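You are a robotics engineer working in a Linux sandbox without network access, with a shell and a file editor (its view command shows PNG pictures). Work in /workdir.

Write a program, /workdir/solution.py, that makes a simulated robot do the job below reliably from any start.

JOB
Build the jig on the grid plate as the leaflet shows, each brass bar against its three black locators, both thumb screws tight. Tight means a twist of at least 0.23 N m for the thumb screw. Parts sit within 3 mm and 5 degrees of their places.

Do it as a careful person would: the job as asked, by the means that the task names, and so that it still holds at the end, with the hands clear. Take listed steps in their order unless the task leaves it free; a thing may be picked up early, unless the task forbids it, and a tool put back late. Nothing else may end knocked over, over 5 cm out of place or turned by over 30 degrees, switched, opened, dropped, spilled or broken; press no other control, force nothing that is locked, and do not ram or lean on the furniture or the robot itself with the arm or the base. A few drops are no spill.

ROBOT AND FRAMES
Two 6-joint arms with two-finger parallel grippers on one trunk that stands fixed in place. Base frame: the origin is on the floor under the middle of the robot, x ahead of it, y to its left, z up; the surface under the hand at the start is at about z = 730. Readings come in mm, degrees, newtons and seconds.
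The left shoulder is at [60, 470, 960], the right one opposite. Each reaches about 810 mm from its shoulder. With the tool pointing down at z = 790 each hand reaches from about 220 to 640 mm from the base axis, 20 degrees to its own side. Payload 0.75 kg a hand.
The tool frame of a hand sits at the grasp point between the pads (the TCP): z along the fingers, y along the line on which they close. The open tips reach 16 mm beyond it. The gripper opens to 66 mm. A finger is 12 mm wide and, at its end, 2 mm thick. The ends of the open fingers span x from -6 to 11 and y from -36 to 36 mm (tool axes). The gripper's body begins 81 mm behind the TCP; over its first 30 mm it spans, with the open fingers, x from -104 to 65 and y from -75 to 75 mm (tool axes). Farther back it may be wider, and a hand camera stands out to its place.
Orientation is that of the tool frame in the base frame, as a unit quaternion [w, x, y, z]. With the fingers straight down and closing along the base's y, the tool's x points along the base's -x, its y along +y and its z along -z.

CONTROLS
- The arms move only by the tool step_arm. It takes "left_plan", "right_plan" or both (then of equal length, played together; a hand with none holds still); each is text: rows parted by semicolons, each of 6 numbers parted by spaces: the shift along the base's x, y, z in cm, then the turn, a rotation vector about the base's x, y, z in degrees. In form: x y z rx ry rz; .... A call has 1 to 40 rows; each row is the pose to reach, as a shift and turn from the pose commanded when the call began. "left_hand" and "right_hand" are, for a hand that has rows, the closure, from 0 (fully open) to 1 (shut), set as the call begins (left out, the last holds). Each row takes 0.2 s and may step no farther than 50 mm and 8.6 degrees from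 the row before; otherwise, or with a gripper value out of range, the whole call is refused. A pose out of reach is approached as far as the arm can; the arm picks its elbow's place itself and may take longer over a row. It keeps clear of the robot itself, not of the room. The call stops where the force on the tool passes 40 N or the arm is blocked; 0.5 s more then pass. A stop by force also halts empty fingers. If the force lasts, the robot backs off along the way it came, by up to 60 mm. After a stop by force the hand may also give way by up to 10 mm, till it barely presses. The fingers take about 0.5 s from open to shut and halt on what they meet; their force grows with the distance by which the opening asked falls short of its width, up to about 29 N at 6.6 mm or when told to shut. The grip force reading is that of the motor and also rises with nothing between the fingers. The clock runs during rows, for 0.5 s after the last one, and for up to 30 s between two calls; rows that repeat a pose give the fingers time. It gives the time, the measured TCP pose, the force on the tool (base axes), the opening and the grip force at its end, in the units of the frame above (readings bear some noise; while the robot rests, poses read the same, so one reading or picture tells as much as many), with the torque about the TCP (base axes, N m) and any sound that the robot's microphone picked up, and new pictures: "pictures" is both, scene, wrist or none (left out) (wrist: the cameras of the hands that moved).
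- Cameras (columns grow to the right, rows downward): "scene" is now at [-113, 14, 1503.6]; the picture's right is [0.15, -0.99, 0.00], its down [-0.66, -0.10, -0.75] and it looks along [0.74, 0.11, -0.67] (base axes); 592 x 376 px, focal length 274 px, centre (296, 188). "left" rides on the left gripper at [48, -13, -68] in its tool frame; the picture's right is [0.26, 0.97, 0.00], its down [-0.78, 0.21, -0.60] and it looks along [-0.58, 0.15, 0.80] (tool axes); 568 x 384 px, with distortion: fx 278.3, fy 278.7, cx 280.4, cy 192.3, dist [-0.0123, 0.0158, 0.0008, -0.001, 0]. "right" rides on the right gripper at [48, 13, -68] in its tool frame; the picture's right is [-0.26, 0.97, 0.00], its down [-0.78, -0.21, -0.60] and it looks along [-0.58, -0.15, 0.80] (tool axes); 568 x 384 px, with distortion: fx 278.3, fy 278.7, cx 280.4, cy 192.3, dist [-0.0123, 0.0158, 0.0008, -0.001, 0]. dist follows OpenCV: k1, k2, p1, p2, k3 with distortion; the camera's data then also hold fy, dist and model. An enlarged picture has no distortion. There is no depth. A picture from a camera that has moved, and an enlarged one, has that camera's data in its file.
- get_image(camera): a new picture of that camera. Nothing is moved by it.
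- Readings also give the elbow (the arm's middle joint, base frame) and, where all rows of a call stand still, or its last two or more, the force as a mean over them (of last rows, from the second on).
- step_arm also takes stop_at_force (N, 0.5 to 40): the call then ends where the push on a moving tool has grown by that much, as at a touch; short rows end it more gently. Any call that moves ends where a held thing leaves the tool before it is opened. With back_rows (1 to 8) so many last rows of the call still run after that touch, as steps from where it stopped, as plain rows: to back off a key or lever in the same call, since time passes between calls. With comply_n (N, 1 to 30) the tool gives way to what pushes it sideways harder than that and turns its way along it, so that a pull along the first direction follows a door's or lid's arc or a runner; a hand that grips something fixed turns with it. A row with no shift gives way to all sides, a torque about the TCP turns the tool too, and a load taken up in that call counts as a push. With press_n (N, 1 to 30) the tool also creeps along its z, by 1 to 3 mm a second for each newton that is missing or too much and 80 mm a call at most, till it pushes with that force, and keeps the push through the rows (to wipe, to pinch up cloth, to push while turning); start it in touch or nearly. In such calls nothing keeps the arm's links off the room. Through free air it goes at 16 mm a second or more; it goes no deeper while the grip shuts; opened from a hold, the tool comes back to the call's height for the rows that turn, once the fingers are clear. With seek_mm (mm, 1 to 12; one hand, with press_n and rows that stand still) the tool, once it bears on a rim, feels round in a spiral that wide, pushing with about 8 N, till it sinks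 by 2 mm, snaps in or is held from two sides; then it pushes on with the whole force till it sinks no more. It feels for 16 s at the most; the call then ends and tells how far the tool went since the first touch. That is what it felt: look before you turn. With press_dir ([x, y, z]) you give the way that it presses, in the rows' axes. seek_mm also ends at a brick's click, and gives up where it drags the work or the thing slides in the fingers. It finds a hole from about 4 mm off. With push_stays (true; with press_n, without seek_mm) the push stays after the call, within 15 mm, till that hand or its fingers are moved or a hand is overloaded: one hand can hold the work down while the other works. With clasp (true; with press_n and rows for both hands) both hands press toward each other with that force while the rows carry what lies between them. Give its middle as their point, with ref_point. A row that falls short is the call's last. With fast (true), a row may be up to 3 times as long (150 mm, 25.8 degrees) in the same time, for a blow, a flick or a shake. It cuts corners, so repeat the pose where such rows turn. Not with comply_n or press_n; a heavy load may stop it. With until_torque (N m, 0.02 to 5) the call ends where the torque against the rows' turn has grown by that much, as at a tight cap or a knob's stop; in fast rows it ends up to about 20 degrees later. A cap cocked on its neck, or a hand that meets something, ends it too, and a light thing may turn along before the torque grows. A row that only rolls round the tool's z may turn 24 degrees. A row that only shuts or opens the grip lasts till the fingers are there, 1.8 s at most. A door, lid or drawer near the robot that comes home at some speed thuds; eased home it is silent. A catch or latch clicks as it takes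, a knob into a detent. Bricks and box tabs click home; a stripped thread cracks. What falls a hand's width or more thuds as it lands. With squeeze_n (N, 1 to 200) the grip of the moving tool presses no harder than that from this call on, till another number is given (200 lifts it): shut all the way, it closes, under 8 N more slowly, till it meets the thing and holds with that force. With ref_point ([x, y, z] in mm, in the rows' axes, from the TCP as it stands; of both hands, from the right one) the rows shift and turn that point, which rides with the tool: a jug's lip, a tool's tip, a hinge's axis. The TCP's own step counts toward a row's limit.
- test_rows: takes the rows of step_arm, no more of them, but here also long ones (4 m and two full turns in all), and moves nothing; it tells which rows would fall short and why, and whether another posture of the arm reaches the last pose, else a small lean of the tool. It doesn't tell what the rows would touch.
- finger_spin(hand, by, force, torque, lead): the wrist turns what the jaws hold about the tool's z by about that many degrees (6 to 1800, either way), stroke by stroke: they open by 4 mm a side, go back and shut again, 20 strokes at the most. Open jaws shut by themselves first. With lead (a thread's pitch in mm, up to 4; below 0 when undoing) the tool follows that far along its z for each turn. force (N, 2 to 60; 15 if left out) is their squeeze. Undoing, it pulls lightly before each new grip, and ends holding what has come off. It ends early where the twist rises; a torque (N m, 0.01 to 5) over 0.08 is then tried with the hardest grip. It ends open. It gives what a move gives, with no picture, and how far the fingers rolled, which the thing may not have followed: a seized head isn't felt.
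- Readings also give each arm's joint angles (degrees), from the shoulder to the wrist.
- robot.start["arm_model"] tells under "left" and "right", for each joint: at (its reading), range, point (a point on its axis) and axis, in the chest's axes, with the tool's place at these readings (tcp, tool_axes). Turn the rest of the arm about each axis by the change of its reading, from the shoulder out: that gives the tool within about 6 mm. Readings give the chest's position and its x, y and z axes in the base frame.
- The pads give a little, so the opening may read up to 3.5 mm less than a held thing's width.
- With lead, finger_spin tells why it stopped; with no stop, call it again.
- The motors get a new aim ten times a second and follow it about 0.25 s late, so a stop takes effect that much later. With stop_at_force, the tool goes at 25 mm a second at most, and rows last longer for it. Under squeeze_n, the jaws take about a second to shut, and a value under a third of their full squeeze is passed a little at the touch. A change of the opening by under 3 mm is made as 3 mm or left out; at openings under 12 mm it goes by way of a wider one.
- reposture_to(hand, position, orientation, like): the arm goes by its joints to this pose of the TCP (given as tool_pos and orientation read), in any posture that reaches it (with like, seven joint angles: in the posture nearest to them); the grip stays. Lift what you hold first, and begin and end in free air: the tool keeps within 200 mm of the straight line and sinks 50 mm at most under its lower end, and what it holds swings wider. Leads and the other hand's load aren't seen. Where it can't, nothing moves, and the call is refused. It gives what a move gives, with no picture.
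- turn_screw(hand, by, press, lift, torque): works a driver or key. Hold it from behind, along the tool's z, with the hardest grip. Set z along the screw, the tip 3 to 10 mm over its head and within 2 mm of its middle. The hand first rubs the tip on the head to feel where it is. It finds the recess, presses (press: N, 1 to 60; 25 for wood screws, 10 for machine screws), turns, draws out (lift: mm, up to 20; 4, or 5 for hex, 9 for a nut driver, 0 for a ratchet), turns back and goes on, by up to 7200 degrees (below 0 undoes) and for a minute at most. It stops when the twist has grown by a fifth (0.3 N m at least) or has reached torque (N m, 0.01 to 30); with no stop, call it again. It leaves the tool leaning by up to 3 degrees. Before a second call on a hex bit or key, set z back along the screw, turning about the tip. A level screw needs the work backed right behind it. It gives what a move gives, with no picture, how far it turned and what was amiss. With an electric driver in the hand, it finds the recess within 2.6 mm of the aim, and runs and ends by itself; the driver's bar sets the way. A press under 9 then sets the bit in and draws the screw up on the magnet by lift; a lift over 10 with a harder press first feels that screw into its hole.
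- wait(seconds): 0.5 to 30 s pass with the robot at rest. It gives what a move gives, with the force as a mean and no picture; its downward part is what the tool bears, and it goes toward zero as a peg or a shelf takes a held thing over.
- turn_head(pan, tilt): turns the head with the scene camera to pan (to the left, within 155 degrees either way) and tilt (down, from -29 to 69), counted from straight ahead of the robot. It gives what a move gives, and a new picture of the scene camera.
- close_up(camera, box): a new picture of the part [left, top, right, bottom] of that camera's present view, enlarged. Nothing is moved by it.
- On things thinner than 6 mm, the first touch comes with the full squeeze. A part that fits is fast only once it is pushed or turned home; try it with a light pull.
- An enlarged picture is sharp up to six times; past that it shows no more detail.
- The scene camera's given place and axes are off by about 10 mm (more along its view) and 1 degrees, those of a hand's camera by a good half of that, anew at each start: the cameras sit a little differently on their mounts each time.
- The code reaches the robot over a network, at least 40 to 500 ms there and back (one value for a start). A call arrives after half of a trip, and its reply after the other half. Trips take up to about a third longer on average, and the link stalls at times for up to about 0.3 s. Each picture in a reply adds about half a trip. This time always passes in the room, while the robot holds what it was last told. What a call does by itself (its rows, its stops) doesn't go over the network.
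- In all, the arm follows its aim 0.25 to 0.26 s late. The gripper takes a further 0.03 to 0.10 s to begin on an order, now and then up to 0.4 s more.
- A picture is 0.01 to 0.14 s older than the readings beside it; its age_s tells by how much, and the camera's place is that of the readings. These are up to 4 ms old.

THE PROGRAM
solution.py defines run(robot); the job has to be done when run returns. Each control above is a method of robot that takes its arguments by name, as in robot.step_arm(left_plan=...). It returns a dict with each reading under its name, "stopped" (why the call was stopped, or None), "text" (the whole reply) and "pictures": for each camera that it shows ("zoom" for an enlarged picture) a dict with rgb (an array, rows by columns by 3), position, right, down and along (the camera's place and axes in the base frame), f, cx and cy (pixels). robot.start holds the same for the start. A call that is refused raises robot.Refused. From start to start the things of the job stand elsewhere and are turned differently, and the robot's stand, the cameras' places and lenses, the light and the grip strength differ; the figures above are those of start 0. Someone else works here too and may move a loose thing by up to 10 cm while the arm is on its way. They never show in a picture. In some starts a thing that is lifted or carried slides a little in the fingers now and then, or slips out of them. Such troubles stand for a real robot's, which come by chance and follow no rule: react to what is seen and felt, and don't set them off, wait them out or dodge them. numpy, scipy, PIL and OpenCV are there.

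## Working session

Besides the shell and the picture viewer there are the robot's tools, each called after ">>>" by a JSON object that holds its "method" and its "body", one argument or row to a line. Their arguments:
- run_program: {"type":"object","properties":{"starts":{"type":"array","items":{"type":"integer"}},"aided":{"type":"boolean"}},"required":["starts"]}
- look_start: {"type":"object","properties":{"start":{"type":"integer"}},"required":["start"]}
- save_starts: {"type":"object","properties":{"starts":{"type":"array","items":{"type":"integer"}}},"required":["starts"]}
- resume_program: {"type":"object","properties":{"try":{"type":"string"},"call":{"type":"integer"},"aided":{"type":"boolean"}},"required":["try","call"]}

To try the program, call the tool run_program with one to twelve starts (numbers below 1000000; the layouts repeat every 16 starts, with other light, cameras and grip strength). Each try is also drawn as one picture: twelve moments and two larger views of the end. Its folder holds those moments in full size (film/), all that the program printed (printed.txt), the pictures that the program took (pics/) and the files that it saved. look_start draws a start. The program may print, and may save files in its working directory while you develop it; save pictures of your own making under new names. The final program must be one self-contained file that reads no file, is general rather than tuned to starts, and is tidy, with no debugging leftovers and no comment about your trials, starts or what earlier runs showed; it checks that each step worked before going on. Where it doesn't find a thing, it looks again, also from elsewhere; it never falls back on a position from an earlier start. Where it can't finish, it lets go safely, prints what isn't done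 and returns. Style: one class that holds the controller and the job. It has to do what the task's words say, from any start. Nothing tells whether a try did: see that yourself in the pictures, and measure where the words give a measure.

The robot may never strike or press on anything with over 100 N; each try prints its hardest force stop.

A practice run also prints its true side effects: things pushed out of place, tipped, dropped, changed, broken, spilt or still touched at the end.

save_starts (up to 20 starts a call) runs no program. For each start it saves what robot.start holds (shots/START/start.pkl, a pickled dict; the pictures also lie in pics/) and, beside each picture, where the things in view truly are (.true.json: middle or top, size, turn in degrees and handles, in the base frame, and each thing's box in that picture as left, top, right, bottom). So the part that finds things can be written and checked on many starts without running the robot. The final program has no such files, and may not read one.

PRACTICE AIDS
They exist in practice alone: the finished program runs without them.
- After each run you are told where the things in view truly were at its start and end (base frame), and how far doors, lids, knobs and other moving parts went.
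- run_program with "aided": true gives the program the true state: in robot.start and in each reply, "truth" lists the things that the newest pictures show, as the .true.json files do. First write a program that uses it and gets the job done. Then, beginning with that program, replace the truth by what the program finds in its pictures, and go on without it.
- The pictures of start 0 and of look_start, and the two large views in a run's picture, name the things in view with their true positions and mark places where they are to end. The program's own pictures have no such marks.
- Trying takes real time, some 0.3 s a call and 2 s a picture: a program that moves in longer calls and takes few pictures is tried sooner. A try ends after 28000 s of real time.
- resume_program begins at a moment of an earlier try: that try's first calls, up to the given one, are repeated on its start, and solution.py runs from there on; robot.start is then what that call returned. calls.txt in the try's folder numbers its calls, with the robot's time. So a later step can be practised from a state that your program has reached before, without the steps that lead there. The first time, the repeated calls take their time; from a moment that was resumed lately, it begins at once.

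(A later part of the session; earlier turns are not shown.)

```bash
cd /workdir; cat dev/t80.py; echo ------; cat dev/t81.py; echo -----; cat dev/h.py; echo ----; cat dev/fin.py; echo ----; tail -50 runs/043_start2005/calls.txt | cut -c1-220
```

```text
from d import *
import glob, importlib.util
from multiprocessing import Pool
import re
src=open('/tmp/jig_old.py').read(); a=src.index('    def look_in_hand'); z=src.index('    def inspect')
ns=dict(vars(jig)); exec('class O:\n'+src[a:z],ns); old=ns['O'].look_in_hand
def one(f):
    f=f.split('runs/')[1]
    try: b,arm,part=kept(f)
    except Exception: return None
    try:
        e=part.in_hand; s0=old(b,arm,b.hand_view(arm)); A=part.in_hand; part.in_hand=e
        t=time.process_time(); s1=b.look_in_hand(arm,b.hand_view(arm)); B=part.in_hand; t=time.process_time()-t
    except Exception as ex: return None
    ax=2*part.kind.is_round; tip=part.kind.foot*Z if part.kind.is_round else part.kind.middle
    return f,part.kind.name,s0,s1,np.arccos(min(1,A[:3,ax]@B[:3,ax]))/DEG,length(carry(A,[tip])[0]-carry(B,[tip])[0]),t
fs=sorted(glob.glob('/workdir/runs/0[23]*/k*_hand.pkl'))
R=[r for r in Pool(2).map(one,fs) if r]; pickle.dump(R,open('/tmp/cmp.pkl','wb'))
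for k in KINDS:
    r=[x for x in R if x[1]==k.name]; print(k.name,len(r),'changed',sum(x[5]>.5 or x[4]>2 for x in r),'big',sum(x[5]>1.5 or x[4]>5 for x in r),'t %.2f'%np.mean([x[6] for x in r]))
for x in R:
    if x[5]>1.5 or x[4]>5: print('%s %s %.2f %.2f %.0fdeg %.1fmm'%x[:6])
------
import pickle,re
R=pickle.load(open('/tmp/cmp.pkl','rb'))
for x in R:
    if x[5]>1.5 or x[4]>5:
        run,n=x[0][:-9].split('/k'); n=int(n); L=open('../runs/%s/log.txt'%run,errors='ignore').read().split('\n')
        i=next(k for k,l in enumerate(L) if re.match(r'\s*c%d t\d+ hand'%n,l))
        nxt=next((l for l in L[i:] if re.search('entered|FAILED|FILL| look ',l)),'')
        print('%s %s %.2f %.2f %.0fdeg %.1fmm'%x[:6],'|',nxt.strip()[:60])
-----
"""dev harness"""
from jig import *
from show import draw
import pickle, time, sys
np.set_printoptions(precision=2,suppress=True,linewidth=200)
KN={k.name:k for k in KINDS}
class Pk(pickle.Pickler):
    def persistent_id(s,o):
        if o is FIXTURES: return 'FIX'
        for k in KINDS:
            if o is k: return k.name
            if o is k.pieces: return 'p:'+k.name
class Up(pickle.Unpickler):
    def persistent_load(s,i): return FIXTURES if i=='FIX' else KN[i[2:]].pieces if i[:2]=='p:' else KN[i]
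def dump(o,p):
    with open(p,'wb') as f: Pk(f).dump(o)
def undump(p):
    o=Up(open(p,"rb")).load(); d=o[0] if isinstance(o,tuple) else o
    if isinstance(d,dict) and "arms" in d:
        d.setdefault("strictness",1.0)
        for a in d["arms"]: vars(a).setdefault("barred",[])
    return o
def save(b,p='state.pkl'): dump({k:v for k,v in vars(b).items() if k!='robot'},p)
def load(robot,p,cls=None):
    cls=cls or JigBuilder; b=cls.__new__(cls); vars(b).update(undump(p if p[0]=='/' else '/workdir/runs/'+p)); b.robot=robot; return b
def put(name,im): cv2.imwrite(name,im[...,::-1])
def tilt(pose): return np.arccos(pose[2,2].clip(-1,1))/DEG
def ps(p): return '%s %s t%.0f y%.0f %s f%.2f s%.2f'%(p.kind.name,p.pose[:3,3].round(1),tilt(p.pose),heading(p.pose[:3,2 if p.kind.is_round else 0])/DEG,p.stance,p.fill,p.support)
----
from sv import *
from multiprocessing import Pool
def one(run):
    n,v=list(surveys(run))[-1]; v.pose=inverse(plate_motion(v))@v.pose; steps=leaflet_steps(); S=[s for st in steps for s in st]; txt=run
    for sl in steps[3]+steps[4]+steps[5]:
        v.blockers=[(o.kind.pieces,o.pose) for o in S if o is not sl]
        sp=[.3,.3,6,.01,.01,.01] if sl.kind is SCREW else [9,9,.3,.01,.01,1]
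        pose,sup=fit_shape(sl.kind.drawn,sl.pose,v,lambda pose:twist_to(pose,sl.pose)/sp); t=twist_to(pose,sl.pose)
        txt+=' |screw dz %.1f s%.2f'%(t[2],sup) if sl.kind is SCREW else ' |%s %.1f %.1f %.1f°'%(sl.kind.name[:2],t[0],t[1],t[5]/DEG)
    px=project(v,np.transpose(mesh([-95,95],[-160,160],[0,50]))); lo,hi=px.min(0).astype(int),px.max(0).astype(int)
    im=np.clip(v.rgb*170,0,255).astype(np.uint8)[max(lo[1],0):hi[1],lo[0]:hi[0]]; im=cv2.resize(im,(640,400)); cv2.putText(im,run,(4,16),0,.55,(255,255,0),1)
    return txt,im
R=Pool(2).map(one,sys.argv[1:]); print('\n'.join(r[0] for r in R)); ims=[r[1] for r in R]
if len(ims)%2: ims.append(ims[0]*0)
put('/workdir/pics/a.png',np.vstack([np.hstack(ims[i:i+2]) for i in range(0,len(ims),2)]))
----
657 1850.2 s step_arm
658 1858.0 s step_arm
659 1875.2 s step_arm
660 1881.3 s step_arm
661 1883.3 s step_arm
662 1885.3 s step_arm
663 1888.5 s step_arm
664 1888.6 s close_up
665 1888.7 s close_up
666 1888.8 s close_up
667 1889.0 s close_up
668 1889.1 s close_up
669 1889.2 s close_up
670 1896.9 s step_arm
671 1899.1 s step_arm
672 1904.9 s step_arm
673 1910.1 s step_arm
674 1914.8 s step_arm
675 1920.2 s step_arm
676 1923.4 s step_arm
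677 1927.2 s step_arm
678 1931.0 s step_arm
679 1934.3 s step_arm
680 1938.0 s step_arm
681 1940.4 s step_arm
682 1943.8 s step_arm
683 1947.8 s step_arm
684 1952.0 s step_arm
685 1957.3 s step_arm
686 1963.2 s step_arm
687 1964.9 s step_arm
688 1966.9 s step_arm
689 1970.1 s step_arm
690 1970.1 s close_up
691 1970.3 s close_up
692 1970.4 s close_up
693 1970.5 s close_up
694 1970.6 s close_up
695 1970.8 s close_up
696 1977.4 s step_arm
697 1988.0 s step_arm
698 1989.9 s step_arm
699 1991.9 s step_arm
700 1995.1 s step_arm
701 1995.2 s close_up
702 1995.3 s close_up
703 1995.4 s close_up
704 1995.5 s close_up
705 1995.7 s close_up
706 1995.8 s close_up
```

```bash
cd /workdir; cat src/m_control.py; cat src/f_job.py
```

```text
class Failed(Exception):
    """A step did not work; the caller may try it again."""


class Blocked(Failed):
    """A move ended early because of the force on the tool."""


class Crowded(Failed):
    """No hand can get at a part."""


MISHAPS = (Failed, ValueError, LookupError, ArithmeticError, cv2.error)


class JigBuilder:
    """Drives the arms, finds the parts and builds the jig."""

    PARK = np.array([-25, -28, 118, 0, 90, -25]) * DEG
    JOINT_STEP = np.array([8, 7, 7, 16, 14, 20]) * DEG
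    PROBES = 1.3 * np.array([(0, 0), (0, 0), (1, 0), (-1, 0), (2, 0), (0, 1), (0, -1), (1, 1), (1, -1), (3, 0),
                             (-1, 1), (-1, -1), (-2, 0), (2, 1), (2, -1)])
    # How a part may have shifted in the fingers: by what it sank and by what it swung.
    SLIPS = [(0, 0), (0, 8), (0, -8), (2, 0), (0, 16), (0, -16), (6, 0), (12, 0), (-6, 0), (6, 20), (6, -20),
             (0, 35), (0, -35), (0, 60), (0, -60), (0, 85), (0, -85)]
    LEARNING = np.array([0.5, 0.5, 0.5, 0.3, 0.3, 0.3])
    ERROR_SPREAD = np.r_[np.array([1, 1, 1, 3, 3, 5]) * DEG, 20, 20, 20, np.array([0.5, 0.5, 2]) * DEG,
                         5, 5, 5, [0.4 * DEG] * 3]

    def __init__(self, robot):
        self.robot = robot
        self.reply = robot.start
        self.arms = [self.make_arm(name, sign) for name, sign in (("left", -1), ("right", 1))]
        self.scene = None
        self.deck = ([box((-400, 170), (-700, 700), (0, 835), "robot")], ORIGIN)
        self.parts = []
        self.steps = leaflet_steps()
        self.strictness = 1.0

    def make_arm(self, name, sign):
        """An arm's state: its model with the errors learnt so far, its last reading and aim, and its load."""
        start = self.robot.start
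        shoulder = np.add(start["arm_model"][name]["point"][1], start["chest position"])
        arm = Record(name=name, sign=sign, shoulder=shoulder, mount=frame(origin=shoulder), zero=np.zeros(6),
                     tip=np.eye(4), errors=np.zeros(18), sightings=[], white=None, way=np.zeros(6), held=None,
                     barred=[])
        arm.limits = (np.array(start["arm_model"][name]["range"])[READ_JOINTS] + [0.6, -0.6]).T * DEG
        self.read(arm)
        arm.aim = arm.q + sag_and_friction(sign, arm.q)[0]
        arm.lens = arm.given_lens = inverse(self.tool(arm)) @ camera_pose(start["pictures"][name])
        return arm

    # ------------------------------------------------------------ moving

    def read(self, arm):
        """Takes the joint angles from the last reply, refined by the tool pose that it gives."""
        q = np.array(self.reply[arm.name + "_joint angles"])[READ_JOINTS] * DEG
        turn = Rotation.from_quat(np.roll(self.reply[arm.name + "_orientation"], -1)).as_matrix()
        miss = twist_to(frame(turn, self.reply[arm.name + "_tool_pos"] - arm.shoulder), forward(arm.sign, q))
        weights = 1 / np.array([0.12] * 3 + [0.001] * 3)
        rows = np.vstack([jacobian(arm.sign, q) * weights[:, None], np.eye(6) / 0.0007])
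        arm.q = q + np.linalg.lstsq(rows, np.r_[miss * weights, np.zeros(6)], rcond=None)[0]
        arm.opening = max(self.reply[arm.name + "_gripper_width"], 0.0)

    @staticmethod
    def tool_at(arm, q):
        return arm.mount @ forward(arm.sign, q + arm.zero) @ arm.tip

    def tool(self, arm):
        return self.tool_at(arm, arm.q)

    @staticmethod
    def joints_for(arm, pose):
        return backward(arm.sign, inverse(arm.mount) @ pose @ inverse(arm.tip)) - arm.zero

    @staticmethod
    def joint_room(arm, q):
        """How far the joints are from their limits and from a straight elbow or wrist."""
        room = np.minimum(np.minimum(q, q + arm.zero) - JOINT_LOW, JOINT_HIGH - q)
        return room.min(-1)

    def send(self, arm, aims, opening=None, **options):
        """Plays joint aims as rows, cut finer where they are too long; says whether all were in reach."""
        start, rows, pending = forward(arm.sign, arm.aim), [arm.aim], list(np.clip(aims, *arm.limits))
        while pending:
            step = twist_to(forward(arm.sign, pending[0]), forward(arm.sign, rows[-1]))
            if length(step[:3]) > 60 or length(step[3:]) > 20 * DEG:
                pending.insert(0, (rows[-1] + pending[0]) / 2)
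            else:
                rows.append(pending.pop(0))
                if length(step[:3]) > 49 or length(step[3:]) > 8.4 * DEG:
                    options["fast"] = True
        rows = rows[1:]
        if len(rows) > 40:
            half = len(rows) // 2
            self.send(arm, rows[:half], opening)
            return self.send(arm, rows[half:], **options)
        twists = [twist_to(forward(arm.sign, row), start) / [10, 10, 10, DEG, DEG, DEG] for row in rows]
        options[arm.name + "_plan"] = ";".join(" ".join("%.4f" % value for value in twist) for twist in twists)
        if opening is not None:
            options[arm.name + "_hand"] = float(np.clip(1 - opening / 66, 0, 1))
        try:
            self.reply = self.robot.step_arm(**options)
        except self.robot.Refused as refusal:
            raise Failed("a move was refused: %s" % refusal)
        self.read(arm)
        arm.aim = rows[-1]
        stopped = self.reply["stopped"]
        whole = not stopped and "out of reach" not in self.reply["text"]
        if not whole:
            arm.aim, arm.way = arm.q + sag_and_friction(arm.sign, arm.q)[0], np.zeros(6)
        if stopped:
            raise (Blocked if "force on the tool" in stopped else Failed)("the %s arm was %s" % (arm.name, stopped))
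        if not whole:
            arm.barred.append(rows[-1])
        return whole

    def follow(self, arm, path, wait=0, hold=0, learn=True, **options):
        """Runs through joint postures, the aims leading by sag and friction, with still rows before and after."""
        aims, last = [arm.aim] * wait, arm.q
        for q in path:
            arm.way = np.where(abs(q - last) > 0.01 * DEG, np.sign(q - last), arm.way)
            sag, friction = sag_and_friction(arm.sign, q)
            aims.append(q + sag + arm.way * friction)
            last = q
        whole = self.send(arm, aims + aims[-1:] * hold, **options)
        if whole and learn:
            arm.aim = arm.aim + self.LEARNING * (arm.q - last)
        return whole

    def swing(self, arm, postures, pace=1.0, **options):
        """Goes through the postures, straight in the joints, starting and ending gently."""
        points = np.vstack([arm.q, *postures])
        fine = np.vstack([np.linspace(a, b, 8, endpoint=False) for a, b in zip(points, points[1:])] + [points[-1]])
        poses = forward(arm.sign, fine)
        steps = np.array([twist_to(b, a) for a, b in zip(poses, poses[1:])])
        rows = [length(steps[:, :3]) / 45, length(steps[:, 3:]) / (13 * DEG),
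                (abs(np.diff(fine, axis=0)) / self.JOINT_STEP).max(1)]
        cost = np.r_[0, np.cumsum(np.max(rows, 0) + 1e-6)]
        count = int(cost[-1] / pace + 2.7)
        speed = np.minimum(np.minimum(np.arange(count) + 1, count - np.arange(count)) ** 1.5, 5)
        marks = np.cumsum(speed) / speed.sum() * cost[-1]
        return self.follow(arm, np.transpose([np.interp(marks, cost, joint) for joint in fine.T]), **options)

    def line(self, arm, start, goal):
        """Postures along a straight move of the tool."""
        twist = twist_to(goal, start)
        count = 1 + int(max(length(twist[:3]) / 12, length(twist[3:]) / (6 * DEG)))
        return self.joints_for(arm, np.array([nudged(start, twist * (i + 1) / count) for i in range(count)]))

    def glide(self, arm, *goals, pace=0.4, **options):
        poses = [self.tool(arm), *goals]
        return self.swing(arm, [self.line(arm, a, b) for a, b in zip(poses, poses[1:])], pace, **options)

    # ------------------------------------------------------------ cameras

    def scene_view(self, region):
        """A sharp picture of the region (world points), pieced together from enlargements."""
        scene = self.scene
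        pixels = project(scene, region)
        size = np.array(scene.rgb.shape[1::-1])
        zoom = int(np.clip(round(1050 / scene.f), 2, 6))
        low, high = np.maximum(np.floor(pixels.min(0)), 0), np.minimum(np.ceil(pixels.max(0)), size)
        tile = size // zoom
        counts = np.ceil((high - low) / (tile - 2)).astype(int)
        view = Record(f=scene.f * zoom, centre=(scene.centre - low) * zoom, pose=scene.pose,
                      rgb=np.zeros((*((high - low)[::-1] * zoom).astype(int), 3), np.float32))
        for index in np.transpose(mesh(*map(range, counts))):
            corner = np.minimum(np.maximum(low + index * (tile - 2) - 1, 0), size - tile)
            reply = self.robot.close_up(camera="scene", box=[int(v) for v in (*corner, *(corner + tile))])
            piece = make_view(reply["pictures"]["zoom"], scene.pose, scene.white)
            scale = view.f / piece.f
            cv2.warpAffine(piece.rgb, np.c_[scale * np.eye(2), view.centre - scale * piece.centre],
                           view.rgb.shape[1::-1], view.rgb, cv2.INTER_LINEAR, cv2.BORDER_TRANSPARENT)
        view.blockers = []
        return view

    def hand_view(self, arm):
        """The hand camera's picture from the last reply."""
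        tool = self.tool(arm)
        view = make_view(self.reply["pictures"][arm.name], tool @ arm.lens, 200 if arm.white is None else arm.white)
        view.blockers = [(finger_pieces(arm.opening) + finger_pieces(arm.opening, KNUCKLE), tool)]
        return view

    @staticmethod
    def plate_grey(view):
        spots = PLATE_HOLES + [-15, 0, 0]
        shown = in_picture(view, project(view, spots), 3) & (spots[:, 0] > -60)
        shown &= ~hidden(view.pose[:3, 3], spots, view.blockers, 2.0)
        return np.median(sample(cv2.blur(view.rgb, (3, 3)), project(view, spots[shown])), (0,))

    def find_plate(self):
        """Finds the hole grid with the scene camera, which from then on stays as it is."""
        region = np.transpose(mesh([250, 830], [-600, 600], [730]))
        for pan, tilt in ((0, 48), (0, 42), (15, 50), (-15, 50)):
            picture = self.robot.turn_head(pan=pan, tilt=tilt)["pictures"]["scene"]
            self.scene = make_view(picture, camera_pose(picture))
            self.scene.white = np.full(3, 200.0)
            view = self.scene_view(region)
            pose = locate_grid(view, 730 - TABLE_TOP)
            if pose is not None:
                break
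        else:
            raise Failed("the grid plate was not found")
        plate = view.pose @ inverse(pose)
        to_world = inverse(frame(spin(2, heading(plate[:3, 0])), plate[:3, 3]))
        for arm in self.arms:
            arm.mount = arm.first_mount = to_world @ arm.mount
        view.pose = self.scene.pose = pose
        self.deck = (self.deck[0], to_world)
        grey = self.plate_grey(view)
        self.scene.white *= grey
        view.rgb /= grey
        return view

    def follow_plate(self, view):
        """Moves the world frame along with the plate, which may slide a little, alone or with its board."""
        back = inverse(plate_motion(view))
        view.pose = self.scene.pose = back @ view.pose
        self.deck = (self.deck[0], back @ self.deck[1])
        for arm in self.arms:
            arm.mount, arm.first_mount = back @ arm.mount, back @ arm.first_mount
            arm.sightings = [(q, carry(back, holes), seen) for q, holes, seen in arm.sightings]

    def add_sighting(self, arm, view, search=False):
        """Pairs the holes in a hand camera's picture with the grid's and fits the arm's errors anew."""
        holes = BORES[in_picture(view, project(view, BORES), -80 if search else 0)]
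        blobs = hole_blobs(view)
        blobs = blobs[(rays(view, blobs)[:, 2] < -0.1) & (abs(on_level(view, blobs, 0)[:, :2]) < [170, 260]).all(1)]
        if len(blobs) < 8 or len(holes) < 8:
            return False
        start = search_holes(view, blobs) if search else view.pose
        _, used, paired = match_holes(view, blobs, holes, start, (5, 3, 1.5, 1))
        if len(used) < max(8, 0.55 * len(blobs)):
            return False
        arm.sightings.append((arm.q, holes[used], (blobs[paired] - view.centre) / view.f))
        postures = np.array([sighting[0] for sighting in arm.sightings])
        points, seen = (np.vstack([sighting[k] for sighting in arm.sightings]) for k in (1, 2))
        owner = np.concatenate([np.full(len(s[1]), index) for index, s in enumerate(arm.sightings)])
        spread = np.where(owner == owner[-1], 0.3, 1.0)[:, None] / view.f

        def misfit(errors):
            values = errors * self.ERROR_SPREAD
            arm.zero, arm.mount = values[:6], nudged(arm.first_mount, values[6:12])
            arm.lens = inverse(arm.tip) @ nudged(arm.given_lens, values[12:])
            local = carry(inverse(self.tool_at(arm, postures) @ arm.lens)[owner], points[:, None])[:, 0]
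            return np.r_[((local[:, :2] / local[:, 2:] - seen) / spread).ravel(), errors]

        fit = least_squares(misfit, arm.errors, max_nfev=10)
        agrees = abs(fit.x).max() < 5 and fit.fun[:2 * len(owner)].std() < 1.5
        if agrees:
            arm.errors = fit.x
        else:
            arm.sightings.pop()
        misfit(arm.errors)
        return agrees

    def view_plate(self, arm, raised):
        """Sights the plate from several sides, from afar at first; returns the pictures that were of use."""
        outward, pictures = heading(-arm.mount[:3, 3]), []
        looks = [(30, 0, 22, 190), (60, -35, 20, 150), (40, 40, 30, 150), (130, -65, 5, 150), (230, -10, 5, 190),
                 (150, 65, 25, 170), (0, 15, 45, 110), (20, -20, 40, 80), (50, 0, 30, 70)]
        for y, swing, tilt, away in looks:
            tilts = (tilt + np.arange(0, 25, 3)) * DEG
            poses = pointing([-15, -arm.sign * y, 0], outward + arm.sign * swing * DEG, tilts)
            postures = self.joints_for(arm, poses @ frame(origin=(0, 0, -away - raised)))
            postures = postures[self.joint_room(arm, postures) > 4 * DEG]
            if len(postures) and (len(arm.sightings) >= 3 or away > 140):
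                self.travel(arm, postures[0], hold=2, opening=50 if len(pictures) % 2 else 66, pictures="wrist")
                view = self.hand_view(arm)
                if self.add_sighting(arm, view, search=len(arm.sightings) < 3):
                    grey = self.plate_grey(self.hand_view(arm))
                    pictures.append((self.reply["pictures"][arm.name], arm.opening, grey))
        return pictures

    def calibrate(self, arm):
        """Learns the arm's errors from views of the plate, and where its camera sees the fingers."""
        for raised in (0, 30, 60):
            arm.sightings, arm.errors = [], np.zeros(18)
            pictures = self.view_plate(arm, raised)
            if len(pictures) >= 5:
                arm.white = 200 * np.median([grey for _, _, grey in pictures], 0)
                return self.find_fingers(arm, pictures)
        raise Failed("the %s hand's camera does not find the plate" % arm.name)

    def find_fingers(self, arm, pictures):
        """Puts the arm's tool frame where these pictures of its camera show the fingertips."""
        poses = []
        for picture, opening, _ in pictures:
            view = make_view(picture, arm.lens, arm.white)
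            view.blockers = [(finger_pieces(opening, [(z + 4, *rest) for z, *rest in FINGER[1:3]]), ORIGIN)]
            pose, _ = fit_shape(finger_pieces(opening, FINGER[:2]), ORIGIN, view,
                                lambda pose: twist_to(pose, ORIGIN) / ([2] * 3 + [0.2 * DEG] * 3), (9, 6, 3, 2, 2))
            poses.append(twist_to(pose, ORIGIN))
        arm.tip = nudged(ORIGIN, np.median(poses, 0))
        arm.lens = inverse(arm.tip) @ arm.lens


# ---------------------------------------------------------------- the leaflet

TIGHT = 0.23  # N m


def leaflet_steps():
    """The places of the parts, step by step; within a step, those farthest from the robot come first."""
    def slots(kind, x, y, z=0, yaw=0):
        return [Record(kind=kind, pose=frame(spin(2, yaw), (x, side * y, z)), part=None, done=False, confirmed=False,
                       failures=0, stance="seated" if kind.is_round else "level") for side in ((1, -1) if y else (1,))]
    return [slots(PAD, 30, 60) + slots(PAD, -30, 60),
            slots(LOCATOR, 60, 60) + slots(LOCATOR, 30, 30) + slots(LOCATOR, -30, 30),
            slots(RED_PIN, 60, 0) + slots(BALL, -60, 0) + slots(POST, 0, 120),
            slots(BAR, -4, 60, 12), slots(STRAP, 0, 90, 28, np.pi / 2), slots(SCREW, 0, 90, 40)]


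def catchment(kind):
    """Within what shift and turn a part counts as being in a slot, though a long one may still need a nudge."""
    return (4.5, 8 * DEG) if kind.is_round else (7.0, 6 * DEG)


def leeway(slot):
    """By what shift and turn a long part may miss its slot in the end."""
    return min((1.6 if slot.kind is BAR else 2.2) + 0.15 * slot.failures, 3), 3.5 * DEG
```

```bash
cd /workdir; cat dev/d.py | head -80; ls runs | tail -30; ls runs/040* | head -30; nproc; cat src/d_finder.py
```

```text
"""logging subclass"""
from h import *
import jig, traceback
class Counter:
    def __init__(s,r,n=0): s.r=r; s.n=n; s.start=r.start; s.Refused=r.Refused
    def __getattr__(s,k):
        f=getattr(s.r,k)
        def g(**kw):
            s.n+=1; return f(**kw)
        return g
LOG=[None]
def log(*a):
    if LOG[0] is None: LOG[0]=open('log.txt','w')
    print(*a,file=LOG[0],flush=True)
def v3(v): return '(%s)'%' '.join('%.1f'%x for x in v)
def jpg(name,im): cv2.imwrite(name+'.jpg',im[...,::-1],[1,88])
class Enough(Exception): pass
ROWS=open('rows.txt','w') if __import__('os').path.basename(sys.argv[0])[:1]!='t' else None
class Dev(JigBuilder):
    verbose=False; limit=2000; most=11
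    def tag(s): return 'c%d t%.0f'%(s.robot.n,s.reply['clock'])
    def force(s,a): return v3(s.reply[a.name+'_contact_force'])
    def look_at(s,arm,part,view):
        s.keep('look',arm,part)
        t=time.process_time(); new=super().look_at(arm,part,view)
        log('  ',s.tag(),'look',ps(new),'d',v3(new.pose[:3,3]-part.pose[:3,3]),'%.1fs'%(time.process_time()-t))
        jpg('k%04d_look'%s.robot.n,draw(view,[new])); return new
    def look_in_hand(s,arm,view):
        s.keep('hand',arm,arm.held); e=arm.held.in_hand; sup=super().look_in_hand(arm,view); t=twist_to(s.tool(arm)@arm.held.in_hand,s.tool(arm)@e)
        k=arm.held.kind; ax=2 if k.is_round else 0
        log('  ',s.tag(),'hand s%.2f'%sup,'w%.1f'%arm.opening,v3(t[:3]),'%.1fdeg'%(np.arccos(min(1,e[:3,ax]@arm.held.in_hand[:3,ax]))/DEG))
        jpg('k%04d_hand'%s.robot.n,draw(view,[Record(kind=k,pose=s.held_pose(arm))])); return sup
    def plan_move(s,part,goal,*a,**k):
        t=time.process_time(); p=super().plan_move(part,goal,*a,**k)
        log('   plan',p and '%s c%.1f tilt%.0f az%.0f op%.0f %s'%(p.arm.name,p.cost,180-tilt(p.tool),heading(p.tool[:3,2])/DEG,p.opening,'direct' if p.goal is goal else 'via '+v3(p.goal.pose[:3,3])+p.goal.stance),'%.1fs'%(time.process_time()-t)); return p
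    def plan_turn(s,part,*a):
        p=super().plan_turn(part,*a); log('   turn',p and '%s c%.1f tilt%.0f az%.0f by%.0f'%(p.arm.name,p.cost,180-tilt(p.tool),heading(p.tool[:3,2])/DEG,twist_to(p.turned,part.pose)[5]/DEG)); return p
    def plan_drag(s,part):
        p=super().plan_drag(part); log('   drag %s c%.1f tilt%.0f'%(p.arm.name,p.cost,180-tilt(p.tool))); return p
    def push_down(s,arm,*a):
        n=s.robot.n; r=super().push_down(arm,*a)
        if not arm.held.kind.is_round or arm.held.kind is SCREW: log('  ',s.tag(),'pushed',s.robot.n-n,'missing %.1f'%r,s.force(arm))
        return r
    def head_offset(s,arm,slot):
        try: o=super().head_offset(arm,slot)
        finally: jpg('k%04d_head'%s.robot.n,draw(s.hand_view(arm),[slot.part]*bool(slot.part),1))
        log('  ',s.tag(),'head',v3(o)); return o
    def stroke(s,arm,tools,opening,**k):
        t=s.reply['clock']; r=super().stroke(arm,tools,opening,**k); m=twist_to(s.tool(arm),tools[-1])
        if 'pictures' not in k: log('     ',s.tag(),'stroke n%d'%len(tools),'%.1fs'%(s.reply['clock']-t),'Tz',r,'g',s.reply[arm.name+'_gripper_force'],'F',s.force(arm),'miss',v3(m[:3]),'%.1fdeg'%(m[5]/DEG))
        return r
    def send(s,arm,aims,*a,**k):
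        if s.reply['clock']>s.limit or sum(x.failures for x in s.slots())>s.most: raise Enough()
        t=s.reply['clock']
        try: r=super().send(arm,aims,*a,**k)
        except Failed as e: log('     ',s.tag(),'STOP',str(e)[:90]); raise
        print(s.robot.n,len(aims),'%.1f'%(s.reply['clock']-t),file=ROWS)
        if not r: log('     ',s.tag(),'REACH')
        return r
    def is_missing(s,slot,view):
        r=super().is_missing(slot,view)
        if r or not slot.kind.is_round: log('      missing',r,ps(slot.part))
        return r
    def enter(s,arm,pose,mouth):
        n=s.robot.n; o=super().enter(arm,pose,mouth); log('  ',s.tag(),'entered after',s.robot.n-n,v3(o)); return o
    def follow_plate(s,view):
        m=plate_motion(view); log('      plate moved',v3(m[:3,3]),'%.2fdeg'%(heading(m[:3,0])/DEG)); super().follow_plate(view)
    def press_home(s,*a):
        v,s.verbose=s.verbose,True
        try: super().press_home(*a)
        finally: s.verbose=v
    def calibrate(s,a):
        super().calibrate(a); log(s.tag(),'calibrated',a.name,len(a.sightings),a.errors.round(1))
    def glide(s,arm,*goals,**k):
        r=super().glide(arm,*goals,**k)
        if s.verbose:
            m=twist_to(s.tool(arm),goals[-1]); log('     ',s.tag(),'glide miss',v3(m[:3]),v3(m[3:]/DEG),'F',s.force(arm),'part',v3(s.held_pose(arm)[:3,3]) if arm.held else '')
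        return r
    def survey(s):
        t=time.process_time(); views=[]; old=[Record(**vars(p)) for p in s.parts]; orig=s.scene_view
033_start23
033_start31
033_start47
033_start7
033_start9
034_start1008
034_start1015
034_start1017
034_start1039
035_start1008
035_start1015
035_start1018
035_start1039
036_start1008
037_start1015
038_start1015
039_start1015
040_start1015
041_start2000
041_start2007
041_start2009
041_start2015
042_start2003
042_start2010
042_start2012
042_start2013
043_start2005
043_start2006
043_start2014
043_start2023
calls.txt
film
film.png
k0236_look.jpg
k0236_look.pkl
k0243_look.jpg
k0243_look.pkl
k0244_look.jpg
k0244_look.pkl
k0250_look.jpg
k0250_look.pkl
k0251_look.jpg
k0251_look.pkl
k0256_hand.jpg
k0256_hand.pkl
log.txt
pics
printed.txt
rows.txt
s235.pkl
s256.pkl
solution.py
2

# ---------------------------------------------------------------- finding parts

def crop(view, point, reach):
    """The part of the view within reach of a point, at about a pixel to the millimetre."""
    sharp = view.f / max((point - view.pose[:3, 3]) @ view.pose[:3, 2], 40)
    scale = min(1.0, 1.1 / sharp)
    half = int(reach * sharp * scale)
    centre = (view.centre - np.round(project(view, point))) * scale + half
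    rgb = view.rgb if scale > 0.7 else cv2.GaussianBlur(view.rgb, (0, 0), 0.4 / scale)
    rgb = cv2.warpAffine(rgb, np.c_[scale * np.eye(2), centre - scale * view.centre], (2 * half, 2 * half))
    return Record(rgb=rgb, f=view.f * scale, centre=centre, pose=view.pose, blockers=view.blockers)


def steel_evidence(view, smooth, ground, level):
    """Where bare steel shows, by its knurl or as a grey that its ground has not, and how far other pixels deny it."""
    value, patch = view.rgb.max(2), np.ones((5, 5), np.uint8)
    darkest, brightest = (cv2.morphologyEx(value, way, patch) for way in (cv2.MORPH_OPEN, cv2.MORPH_CLOSE))
    knurled = ramp(cv2.medianBlur((brightest - darkest) / (brightest + 0.2), 5), 0.12, 0.22)
    rack = (ground == "white") & level & (value > 0.1)
    white = np.percentile(value[rack], 60) if rack.any() else np.inf
    alike = cv2.dilate((np.isin(ground, ["grey", "white"]) & ~rack).astype(np.uint8), patch) > 0
    plain = cv2.dilate(rack.astype(np.uint8), patch) * ramp(darkest / white, 0.6, 0.78)
    grey = likeness(smooth, "steel")
    return np.maximum(grey * (1 - plain) * ~alike, knurled), 1 - 0.85 * grey * alike


def weigh_colours(view, colours):
    """Gives the view, for each colour, how far each pixel speaks for (1) or against (-1) a part of it."""
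    shape, eye = view.rgb.shape[:2], view.pose[:3, 3]
    view.ways = rays(view, np.dstack(np.meshgrid(range(shape[1]), range(shape[0]))))
    ways = view.ways.reshape(-1, 3)
    depth, which, normals = cast(eye, ways, FIXTURES, ORIGIN)
    spots = eye + view.ways * np.minimum(depth, 3000).reshape(*shape, 1)
    ground = np.array([piece.colour for piece in FIXTURES] + ["none"])[which].reshape(shape)
    dark = (ground == "black") | (cKDTree(np.vstack([HOLES, BLOCK_HOLES])).query(spots, distance_upper_bound=12)[0] < 6)
    marks = {"black": dark, "steel": dark, "red": distance(spots, [([STRIPE], ORIGIN)], 1.0) < 0,
             **{colour: length(abs(spots) - holes[-1]) < 9.5 for colour, holes in RINGED_HOLES.items()}}
    blind = (view.rgb.max(2) == 0) | np.isin(ground, ["leaflet", "none"]) | (abs(spots[..., :2]) > [240, 560]).any(2)
    for pieces, pose in view.blockers:
        if pieces is not FIXTURES:
            reach = cast(eye, ways, pieces, pose, 1.0)[0]
            blind |= (reach < depth).reshape(shape) & (pieces[0].colour == "finger")
            depth = np.minimum(depth, reach)
    view.depth, view.evidence = depth.reshape(shape), {}
    smooth = cv2.GaussianBlur(view.rgb, (0, 0), 0.6)
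    painted = np.max([likeness(smooth, colour) for colour in PAINTS], 0)
    for colour in colours:
        evidence, against = (steel_evidence(view, smooth, ground, normals[:, 2].reshape(shape) > 0.5)
                             if colour == "steel" else (likeness(smooth, colour), 1))
        evidence = evidence - (1 - evidence) * against * (1 - 0.6 * painted) * np.where(ground == "white", 0.6, 1)
        marked = cv2.dilate(marks.get(colour, blind).astype(np.uint8), np.ones((3, 3))) > 0
        view.evidence[colour] = np.where(blind | marked & (evidence > -0.5), 0, evidence).astype(np.float32)
    return view


def attitudes(kind):
    """Turns in which a part may rest, each with a name and how unlikely it is."""
    if not kind.is_round:
        level = [(spin(2, yaw), "level", 0.0) for yaw in np.arange(0, 180, 7.5) * DEG]
        leans = [(1, 10, 0.08), (1, 26, 0.1), (0, 30, 0.13), (0, 60, 0.13), (0, 90, 0.1)]
        if kind is STRAP:
            level += [(turn @ spin(0, np.pi), "inverted", 0.0) for turn, _, _ in level]
        return level + [(spin(2, yaw) @ spin(axis, lean * DEG), "askew", cost) for axis, lean, cost in leans
                        for yaw in np.arange(0, 360, 15) * DEG]
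    slopes = [(77, 0.0), (90, 0.0), (104, 0.04), (62, 0.04), (40, 0.08)] if kind is SCREW else [
        (90, 0.02), (112, 0.03), (70, 0.05), (16, 0.05), (42, 0.1)]
    askew = [(spin(2, yaw) @ spin(1, slope * DEG), "askew", cost) for slope, cost in slopes
             for yaw in np.arange(0, 360, 12 if kind is SCREW else 20 if slope > 20 else 45) * DEG]
    return [(np.eye(3), "level", 0.0)] * (kind is not SCREW) + [(spin(0, np.pi), "inverted", 0.02)] + askew


def stamp_search(kind, turns, view, pixel, depth, slack):
    """Lays the part's outline in each of these attitudes over the evidence near a pixel; best fits first."""
    eye, found = view.pose[:3, 3], []
    middle = eye + rays(view, pixel) * depth
    half = int(kind.radius * view.f / ((middle - eye) @ view.pose[:3, 2]) * 1.15) + 4
    size = (2 * (half + slack) + 1,) * 2
    move = np.c_[np.eye(2), half + slack - np.asarray(pixel, float)]
    colours = {piece.colour for piece in kind.pieces}
    patches = {colour: cv2.warpAffine(view.evidence[colour], move, size) for colour in colours}
    for turn, stance, cost in turns:
        pose = frame(turn, middle - turn @ kind.middle)
        stamps = {colour: np.zeros((2 * half + 1,) * 2, np.float32) for colour in colours}
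        for piece in sorted(kind.pieces, key=lambda piece: -length(carry(pose, [piece.middle])[0] - eye)):
            hull = cv2.convexHull(((project(view, carry(pose, piece.points)) - pixel + half) * 16).astype(np.int32))
            for colour in colours:
                cv2.fillConvexPoly(stamps[colour], hull, float(colour == piece.colour), shift=4)
        stamps[kind.colour] -= 0.25 * (cv2.dilate(stamps[kind.colour], np.ones((7, 7))) - stamps[kind.colour])
        score = sum(cv2.matchTemplate(patches[colour] + (colour != kind.colour) * np.float32(0.4),
                                      stamps[colour], cv2.TM_CCORR) for colour in colours)
        _, best, _, place = cv2.minMaxLoc(score)
        found.append((best * (1 - cost), turn, stance, cost, pixel + np.array(place) - slack))
    return sorted(found, key=lambda entry: -entry[0])


def lay_down(kind, turn, stance, view, pixel, supports):
    """The pose in which the part, brought down along the pixel's ray, comes to rest on the supports."""
    ray = rays(view, pixel)
    heights = np.arange(75, TABLE_TOP, -1.5)
    middles = view.pose[:3, 3] + ray * ((heights - view.pose[2, 3]) / min(ray[2], -0.1))[:, None]
    poses = frame(turn, middles - turn @ kind.middle)
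    gaps = distance(carry(poses, kind.skin[::2]), supports, 2.0).min(1)
    free = np.flatnonzero(gaps > -0.7)
    touches = [index for index, after in zip(free, np.r_[free[1:], len(gaps)])
               if after == len(gaps) or gaps[index:after].min() < -3.5] or [0]
    return poses[min(touches, key=lambda index: rest_gaps(kind, poses[index], stance, supports).max() + 0.3 * index)]


def rest_gaps(kind, pose, stance, supports):
    """How far the part is from resting: unless it stands on an end, on its body and on both sides of its weight."""
    points = carry(pose, kind.skin)
    gaps = distance(points, supports, 12.0)
    if stance != "askew" and kind.is_round:
        return gaps.min(keepdims=True)
    side = (points - carry(pose, [kind.balance])) @ unit(pose[:3, 2 if stance == "askew" else 0] * [1, 1, 0])
    return np.array([gaps[:len(kind.pieces[0].skin)].min(), (gaps + np.maximum(side, 0)).min(),
                     (gaps + np.maximum(-side, 0)).min()])


def stance_prior(kind, start, stance, supports):
    """What is known of a resting part, as residuals for fit_shape."""
    def prior(pose):
        lean = (pose[:3, 2] - start[:3, 2]) / (25 * DEG if stance == "askew" else 0.5 * DEG)
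        if stance == "seated":
            return np.r_[lean, pose[:3, 3] - start[:3, 3]] / ([8, 8, 8, 3, 3, 2] if kind is SCREW else 1)
        return np.r_[lean, rest_gaps(kind, pose, stance, supports) / (1.0 if stance == "askew" else 0.3)]
    return prior


def coverage(kind, pose, view):
    """The evidence under the part and the area that it shows (square mm), how well its shading fits, and where."""
    pixels = project(view, carry(pose, kind.skin))
    low, high = np.maximum(pixels.min(0) - 4, 0).astype(int), np.maximum(pixels.max(0) + 6, 1).astype(int)
    window = np.s_[low[1]:high[1], low[0]:high[0]]
    shape = view.depth[window].shape
    if min(shape) < 3:
        return Record(total=0.0, area=1.0, shading=0.0, window=window, mask=np.zeros(shape, bool))
    depth, which, normals = cast(view.pose[:3, 3], view.ways[window].reshape(-1, 3), kind.pieces, pose)
    which = np.where(depth.reshape(shape) < view.depth[window] + 1.5, which.reshape(shape), -1)
    total = sum((view.evidence[piece.colour][window][which == index] + 0.3 * (piece.colour != kind.colour)).sum()
                for index, piece in enumerate(kind.pieces))
    rim = (cv2.dilate((which >= 0).astype(np.uint8), np.ones((7, 7))) > 0) & (which < 0)
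    total -= 0.5 * np.maximum(view.evidence[kind.colour][window][rim], 0).sum()
    core = cv2.erode((which == 0).astype(np.uint8), np.ones((4, 4))) > 0
    shading = 0.0
    if core.sum() > 20:
        light, upward = np.log(view.rgb[window][core].sum(1) + 0.1), normals[core.ravel(), 2]
        shading = np.cov(light, upward)[0, 1] / np.hypot(light.std(), 0.03) / np.hypot(upward.std(), 0.05)
    pixel_area = ((pose[:3, 3] - view.pose[:3, 3]) @ view.pose[:3, 2] / view.f) ** 2
    telling = max(np.sum((which >= 0) & (view.evidence[kind.colour][window] != 0)), 0.4 * np.sum(which >= 0), 1)
    return Record(total=total * pixel_area, area=telling * pixel_area, shading=shading, window=window, mask=which >= 0)


def fit_resting(kind, view, coarse, supports, start, stance, cost, reaches=(5, 3, 2)):
    """The part fitted to the view from that start, scored by its outline, colour, shading and rest."""
    scale = max(1.0, 0.6 * view.f / coarse.f)
    pose, support = fit_shape(kind.drawn, start, view, stance_prior(kind, start, stance, supports),
                              (*np.multiply(reaches, scale), 2))
    seen, loose = coverage(kind, pose, coarse), length(rest_gaps(kind, pose, stance, supports)) * (stance != "seated")
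    if kind is STRAP and pose[2, 2] < 0:
        cost += 0.05 + 0.2 * ramp(support, 0.65, 0.45)
    score = (max(seen.total, 0) + 80) * (0.25 + support) * (1 + 0.3 * seen.shading)
    score *= (1 - cost) / (1 + (loose / 5) ** 2)
    return Record(kind=kind, pose=pose, stance=stance, support=support, fill=seen.total / seen.area, score=score)


def locate(kind, view, coarse, pixel, supports, slack=14, guesses=()):
    """The part that best explains the evidence near a pixel of the coarse view, fitted to the sharp one."""
    eye = coarse.pose[:3, 3]
    depth = length((carry(guesses[0].pose, [kind.middle])[0] if guesses else on_level(coarse, pixel, -10)) - eye)
    stamps, starts = stamp_search(kind, attitudes(kind), coarse, pixel, depth, slack), []
    for score, turn, stance, cost, place in stamps:
        fresh = all(turn[:, 2] @ pose[:3, 2] < 0.978 or stance != other for pose, other, _ in starts)
        if fresh and score >= stamps[0][0] - 0.45 * abs(stamps[0][0]) and (len(starts) < 9 or stance != "askew"):
            starts.append((lay_down(kind, turn, stance, coarse, place, supports), stance, cost))
    if kind.is_round:
        holes = SCREW_SEATS if kind is SCREW else HOLES
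        misses = length(project(coarse, holes + kind.middle) - stamps[0][4])
        starts += [(frame(origin=hole), "seated", -0.03) for hole in holes[misses < 0.4 * kind.width]]
    for guess in guesses:
        cost = -0.15 * (kind.is_round and guess.support > 0.55)
        starts.append((guess.pose, guess.stance, cost))
        if guess.stance != "seated":
            place = stamp_search(kind, [(guess.pose[:3, :3], guess.stance, cost)], coarse, pixel, depth, slack)[0][4]
            middle = carry(guess.pose, [kind.middle])[0]
            starts.append((shifted(guess.pose, on_level(coarse, place, middle[2]) - middle), guess.stance, cost))
    found = [fit_resting(kind, view, coarse, supports, *start) for start in starts]
    for angle in np.array([10, 30, 18]) * DEG:
        best = max(found, key=attrgetter("score"))
        if best.support > 0.58 or best.fill < 0.2:
            break
        middle = carry(best.pose, [kind.middle])[0]
        for axis in (X, Y, -X, -Y):
            turn = Rotation.from_rotvec(angle * axis).as_matrix() @ best.pose[:3, :3]
            laid = lay_down(kind, turn, "askew", coarse, project(coarse, middle), supports)
            found += [fit_resting(kind, view, coarse, supports, start, "askew", 0.08, (14, 10, 7, 5, 3, 2))
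                      for start in (laid, frame(turn, eye + depth * unit(middle - eye) - turn @ kind.middle))]
    return sorted(found, key=lambda part: -part.score)


def take_out(part, view):
    """Removes a part that has been found from the view's evidence, but not what stands before it."""
    seen = coverage(part.kind, part.pose, view)
    if seen.mask.any():
        mask = cv2.dilate(seen.mask.astype(np.uint8), np.ones((4, 4))) > 0
        shown = view.evidence[part.kind.colour][seen.window] > -0.3
        for colour, evidence in view.evidence.items():
            own = any(piece.colour == colour for piece in part.kind.pieces)
            evidence[seen.window][mask & (shown | own)] = -0.3 if colour == part.kind.colour else -0.05


def find_parts(view, wanted, known, supports, earlier=()):
    """Looks all over the view for so many parts of each kind, besides the known ones; earlier finds are guesses."""
    weigh_colours(view, {kind.colour for kind in KINDS})
    found = []
    for part in known:
        take_out(part, view)
    for kind, count in wanted:
        size = int(0.8 * kind.width * view.f / min(np.median(view.depth), 1500)) | 1
        tried, hits = np.ones(view.depth.shape, np.float32), []
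        for _ in range(count + 4):
            paint = np.maximum(view.evidence[kind.colour], 0)
            strength = (cv2.blur(paint, (size, size)) - 0.7 * cv2.blur(paint, (4 * size + 1,) * 2)) * tried
            _, peak, _, pixel = cv2.minMaxLoc(strength)
            if peak < 0.15 or sum(part.fill > 0.55 for part in hits) >= count:
                break
            guesses = [part for part in earlier
                       if part.kind is kind and length(project(view, part.pose[:3, 3]) - pixel) < kind.radius]
            part = locate(kind, view, view, np.array(pixel), supports, int(kind.radius * 0.6) + 4, guesses)[0]
            cv2.circle(tried, pixel, size // 2, 0, -1)
            if part.fill > 0.2 and part.support > 0.35:
                hits.append(part)
                take_out(part, view)
        found += sorted(hits, key=lambda part: -part.score)[:count]
    return found
```

```bash
cd /workdir; ls runs/043_start2005/pics | tail -60; cat runs/043_start2005/pics/749*.json; echo; cat runs/043_start2005/pics/748*.json; ls dev/pics 2>/dev/null | head; cat dev/sv.py
```

```text
732_right.json
732_right.png
733_right.json
733_right.png
734_right.json
734_right.png
736_right.json
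736_right.png
737_right.json
737_right.png
738_right.json
738_right.png
739_right.json
739_right.png
740_right.json
740_right.png
741_right.json
741_right.png
742_right.json
742_right.png
743_right.json
743_right.png
744_right.json
744_right.png
745_right.json
745_right.png
747_left.json
747_left.png
748_left.json
748_left.png
749_left.json
749_left.png
753_zoom.json
753_zoom.png
754_zoom.json
754_zoom.png
755_zoom.json
755_zoom.png
756_zoom.json
756_zoom.png
757_zoom.json
757_zoom.png
758_zoom.json
758_zoom.png
759_left.json
759_left.png
760_left.json
760_left.png
764_zoom.json
764_zoom.png
765_zoom.json
765_zoom.png
766_zoom.json
766_zoom.png
767_zoom.json
767_zoom.png
768_zoom.json
768_zoom.png
769_zoom.json
769_zoom.png
{"position": [243.0, 295.5, 798.2], "right": [-0.3894, 0.9199, 0.0479], "down": [0.1661, 0.019, 0.9859], "along": [0.906, 0.3918, -0.1602], "f": 278.3, "cx": 280.4, "cy": 192.3, "fy": 278.7, "dist": [-0.0123, 0.0158, 0.0008, -0.001, 0], "model": "radial", "age_s": 0.055}
{"position": [386.3, 308.1, 947.1], "right": [0.6495, 0.7558, 0.0834], "down": [0.7597, -0.6497, -0.027], "along": [0.0338, 0.0809, -0.9962], "f": 278.3, "cx": 280.4, "cy": 192.3, "fy": 278.7, "dist": [-0.0123, 0.0158, 0.0008, -0.001, 0], "model": "radial", "age_s": 0.048}from h import *
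import glob,json,os
def pic(f):
    p=json.load(open(f[:-3]+'json')); p['rgb']=cv2.imread(f)[...,::-1]; return p
def surveys(run):
    F=sorted(glob.glob('/workdir/runs/%s/pics/*_zoom.png'%run),key=lambda f:int(os.path.basename(f).split('_')[0])); G=[]
    for f in F:
        n=int(os.path.basename(f).split('_')[0])
        if G and n-G[-1][-1][0]<=1: G[-1].append((n,f))
        else: G.append([(n,f)])
    pose=white=None
    for g in G:
        P=[make_view(p,camera_pose(p),200.) for p in (pic(f) for _,f in g)]
        c=np.max([p.centre for p in P],0); size=np.max([c-p.centre+p.rgb.shape[1::-1] for p in P],0).astype(int)
        v=Record(f=P[0].f,centre=c,pose=P[0].pose,rgb=np.zeros((size[1],size[0],3),np.float32),blockers=[])
        for p in P: cv2.warpAffine(p.rgb,np.c_[np.eye(2),v.centre-p.centre],v.rgb.shape[1::-1],v.rgb,cv2.INTER_LINEAR,cv2.BORDER_TRANSPARENT)
        if pose is None: pose=v.pose=locate_grid(v,762); white=JigBuilder.plate_grey(v)
        v.pose=pose; v.rgb/=white; yield g[0][0],v
if __name__=='__main__':
    ims=[]
    for n,v in surveys(sys.argv[1]):
        p0=v.pose; spots=on_level(v,hole_blobs(v),-.6); gap,near=cKDTree(PLATE_HOLES).query(spots); ok=gap<9
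        d=(spots-PLATE_HOLES[near])[ok]; H=PLATE_HOLES[near][ok]; txt='%d n%d shift %s yaw %.2f'%(n,ok.sum(),np.median(d,0)[:2].round(1),-np.polyfit(H[:,1],d[:,0],1)[0]/DEG)
        gap,near=cKDTree(RACK_HOLES).query(on_level(v,hole_blobs(v),-6.6)); txt+=' rack %s'%np.median((on_level(v,hole_blobs(v),-6.6)-RACK_HOLES[near])[gap<9],0)[:2].round(1)
        if n>=int(sys.argv[2]):
            centre_on_plate(v); steps=leaflet_steps()
            for sl in steps[3]+steps[4]:
                v.blockers=[(o.kind.pieces,o.pose) for st in steps[:(4 if sl.kind is STRAP else 3)] for o in st]
                pose,sup=fit_shape(sl.kind.drawn,sl.pose,v,lambda pose:twist_to(pose,sl.pose)/[9,9,.3,.01,.01,1]); t=twist_to(pose,sl.pose)
                txt+=' | %s %.1f %.1f %.1fdeg s%.2f'%(sl.kind.name[:5],t[0],t[1],t[5]/DEG,sup)
            c=project(v,np.zeros(3)).astype(int); im=np.clip(v.rgb[c[1]-130:c[1]+90,c[0]-190:c[0]+190]*170,0,255).astype(np.uint8); im=cv2.resize(im,None,fx=1.35,fy=1.35); cv2.putText(im,str(n),(3,14),0,.45,(255,255,0),1); ims.append(im)
        print(txt)
    ims=ims[:9]
    while len(ims)%3: ims.append(ims[0]*0)
    put('../pics/a.png',np.vstack([np.hstack(ims[i:i+3]) for i in range(0,len(ims),3)]))
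```

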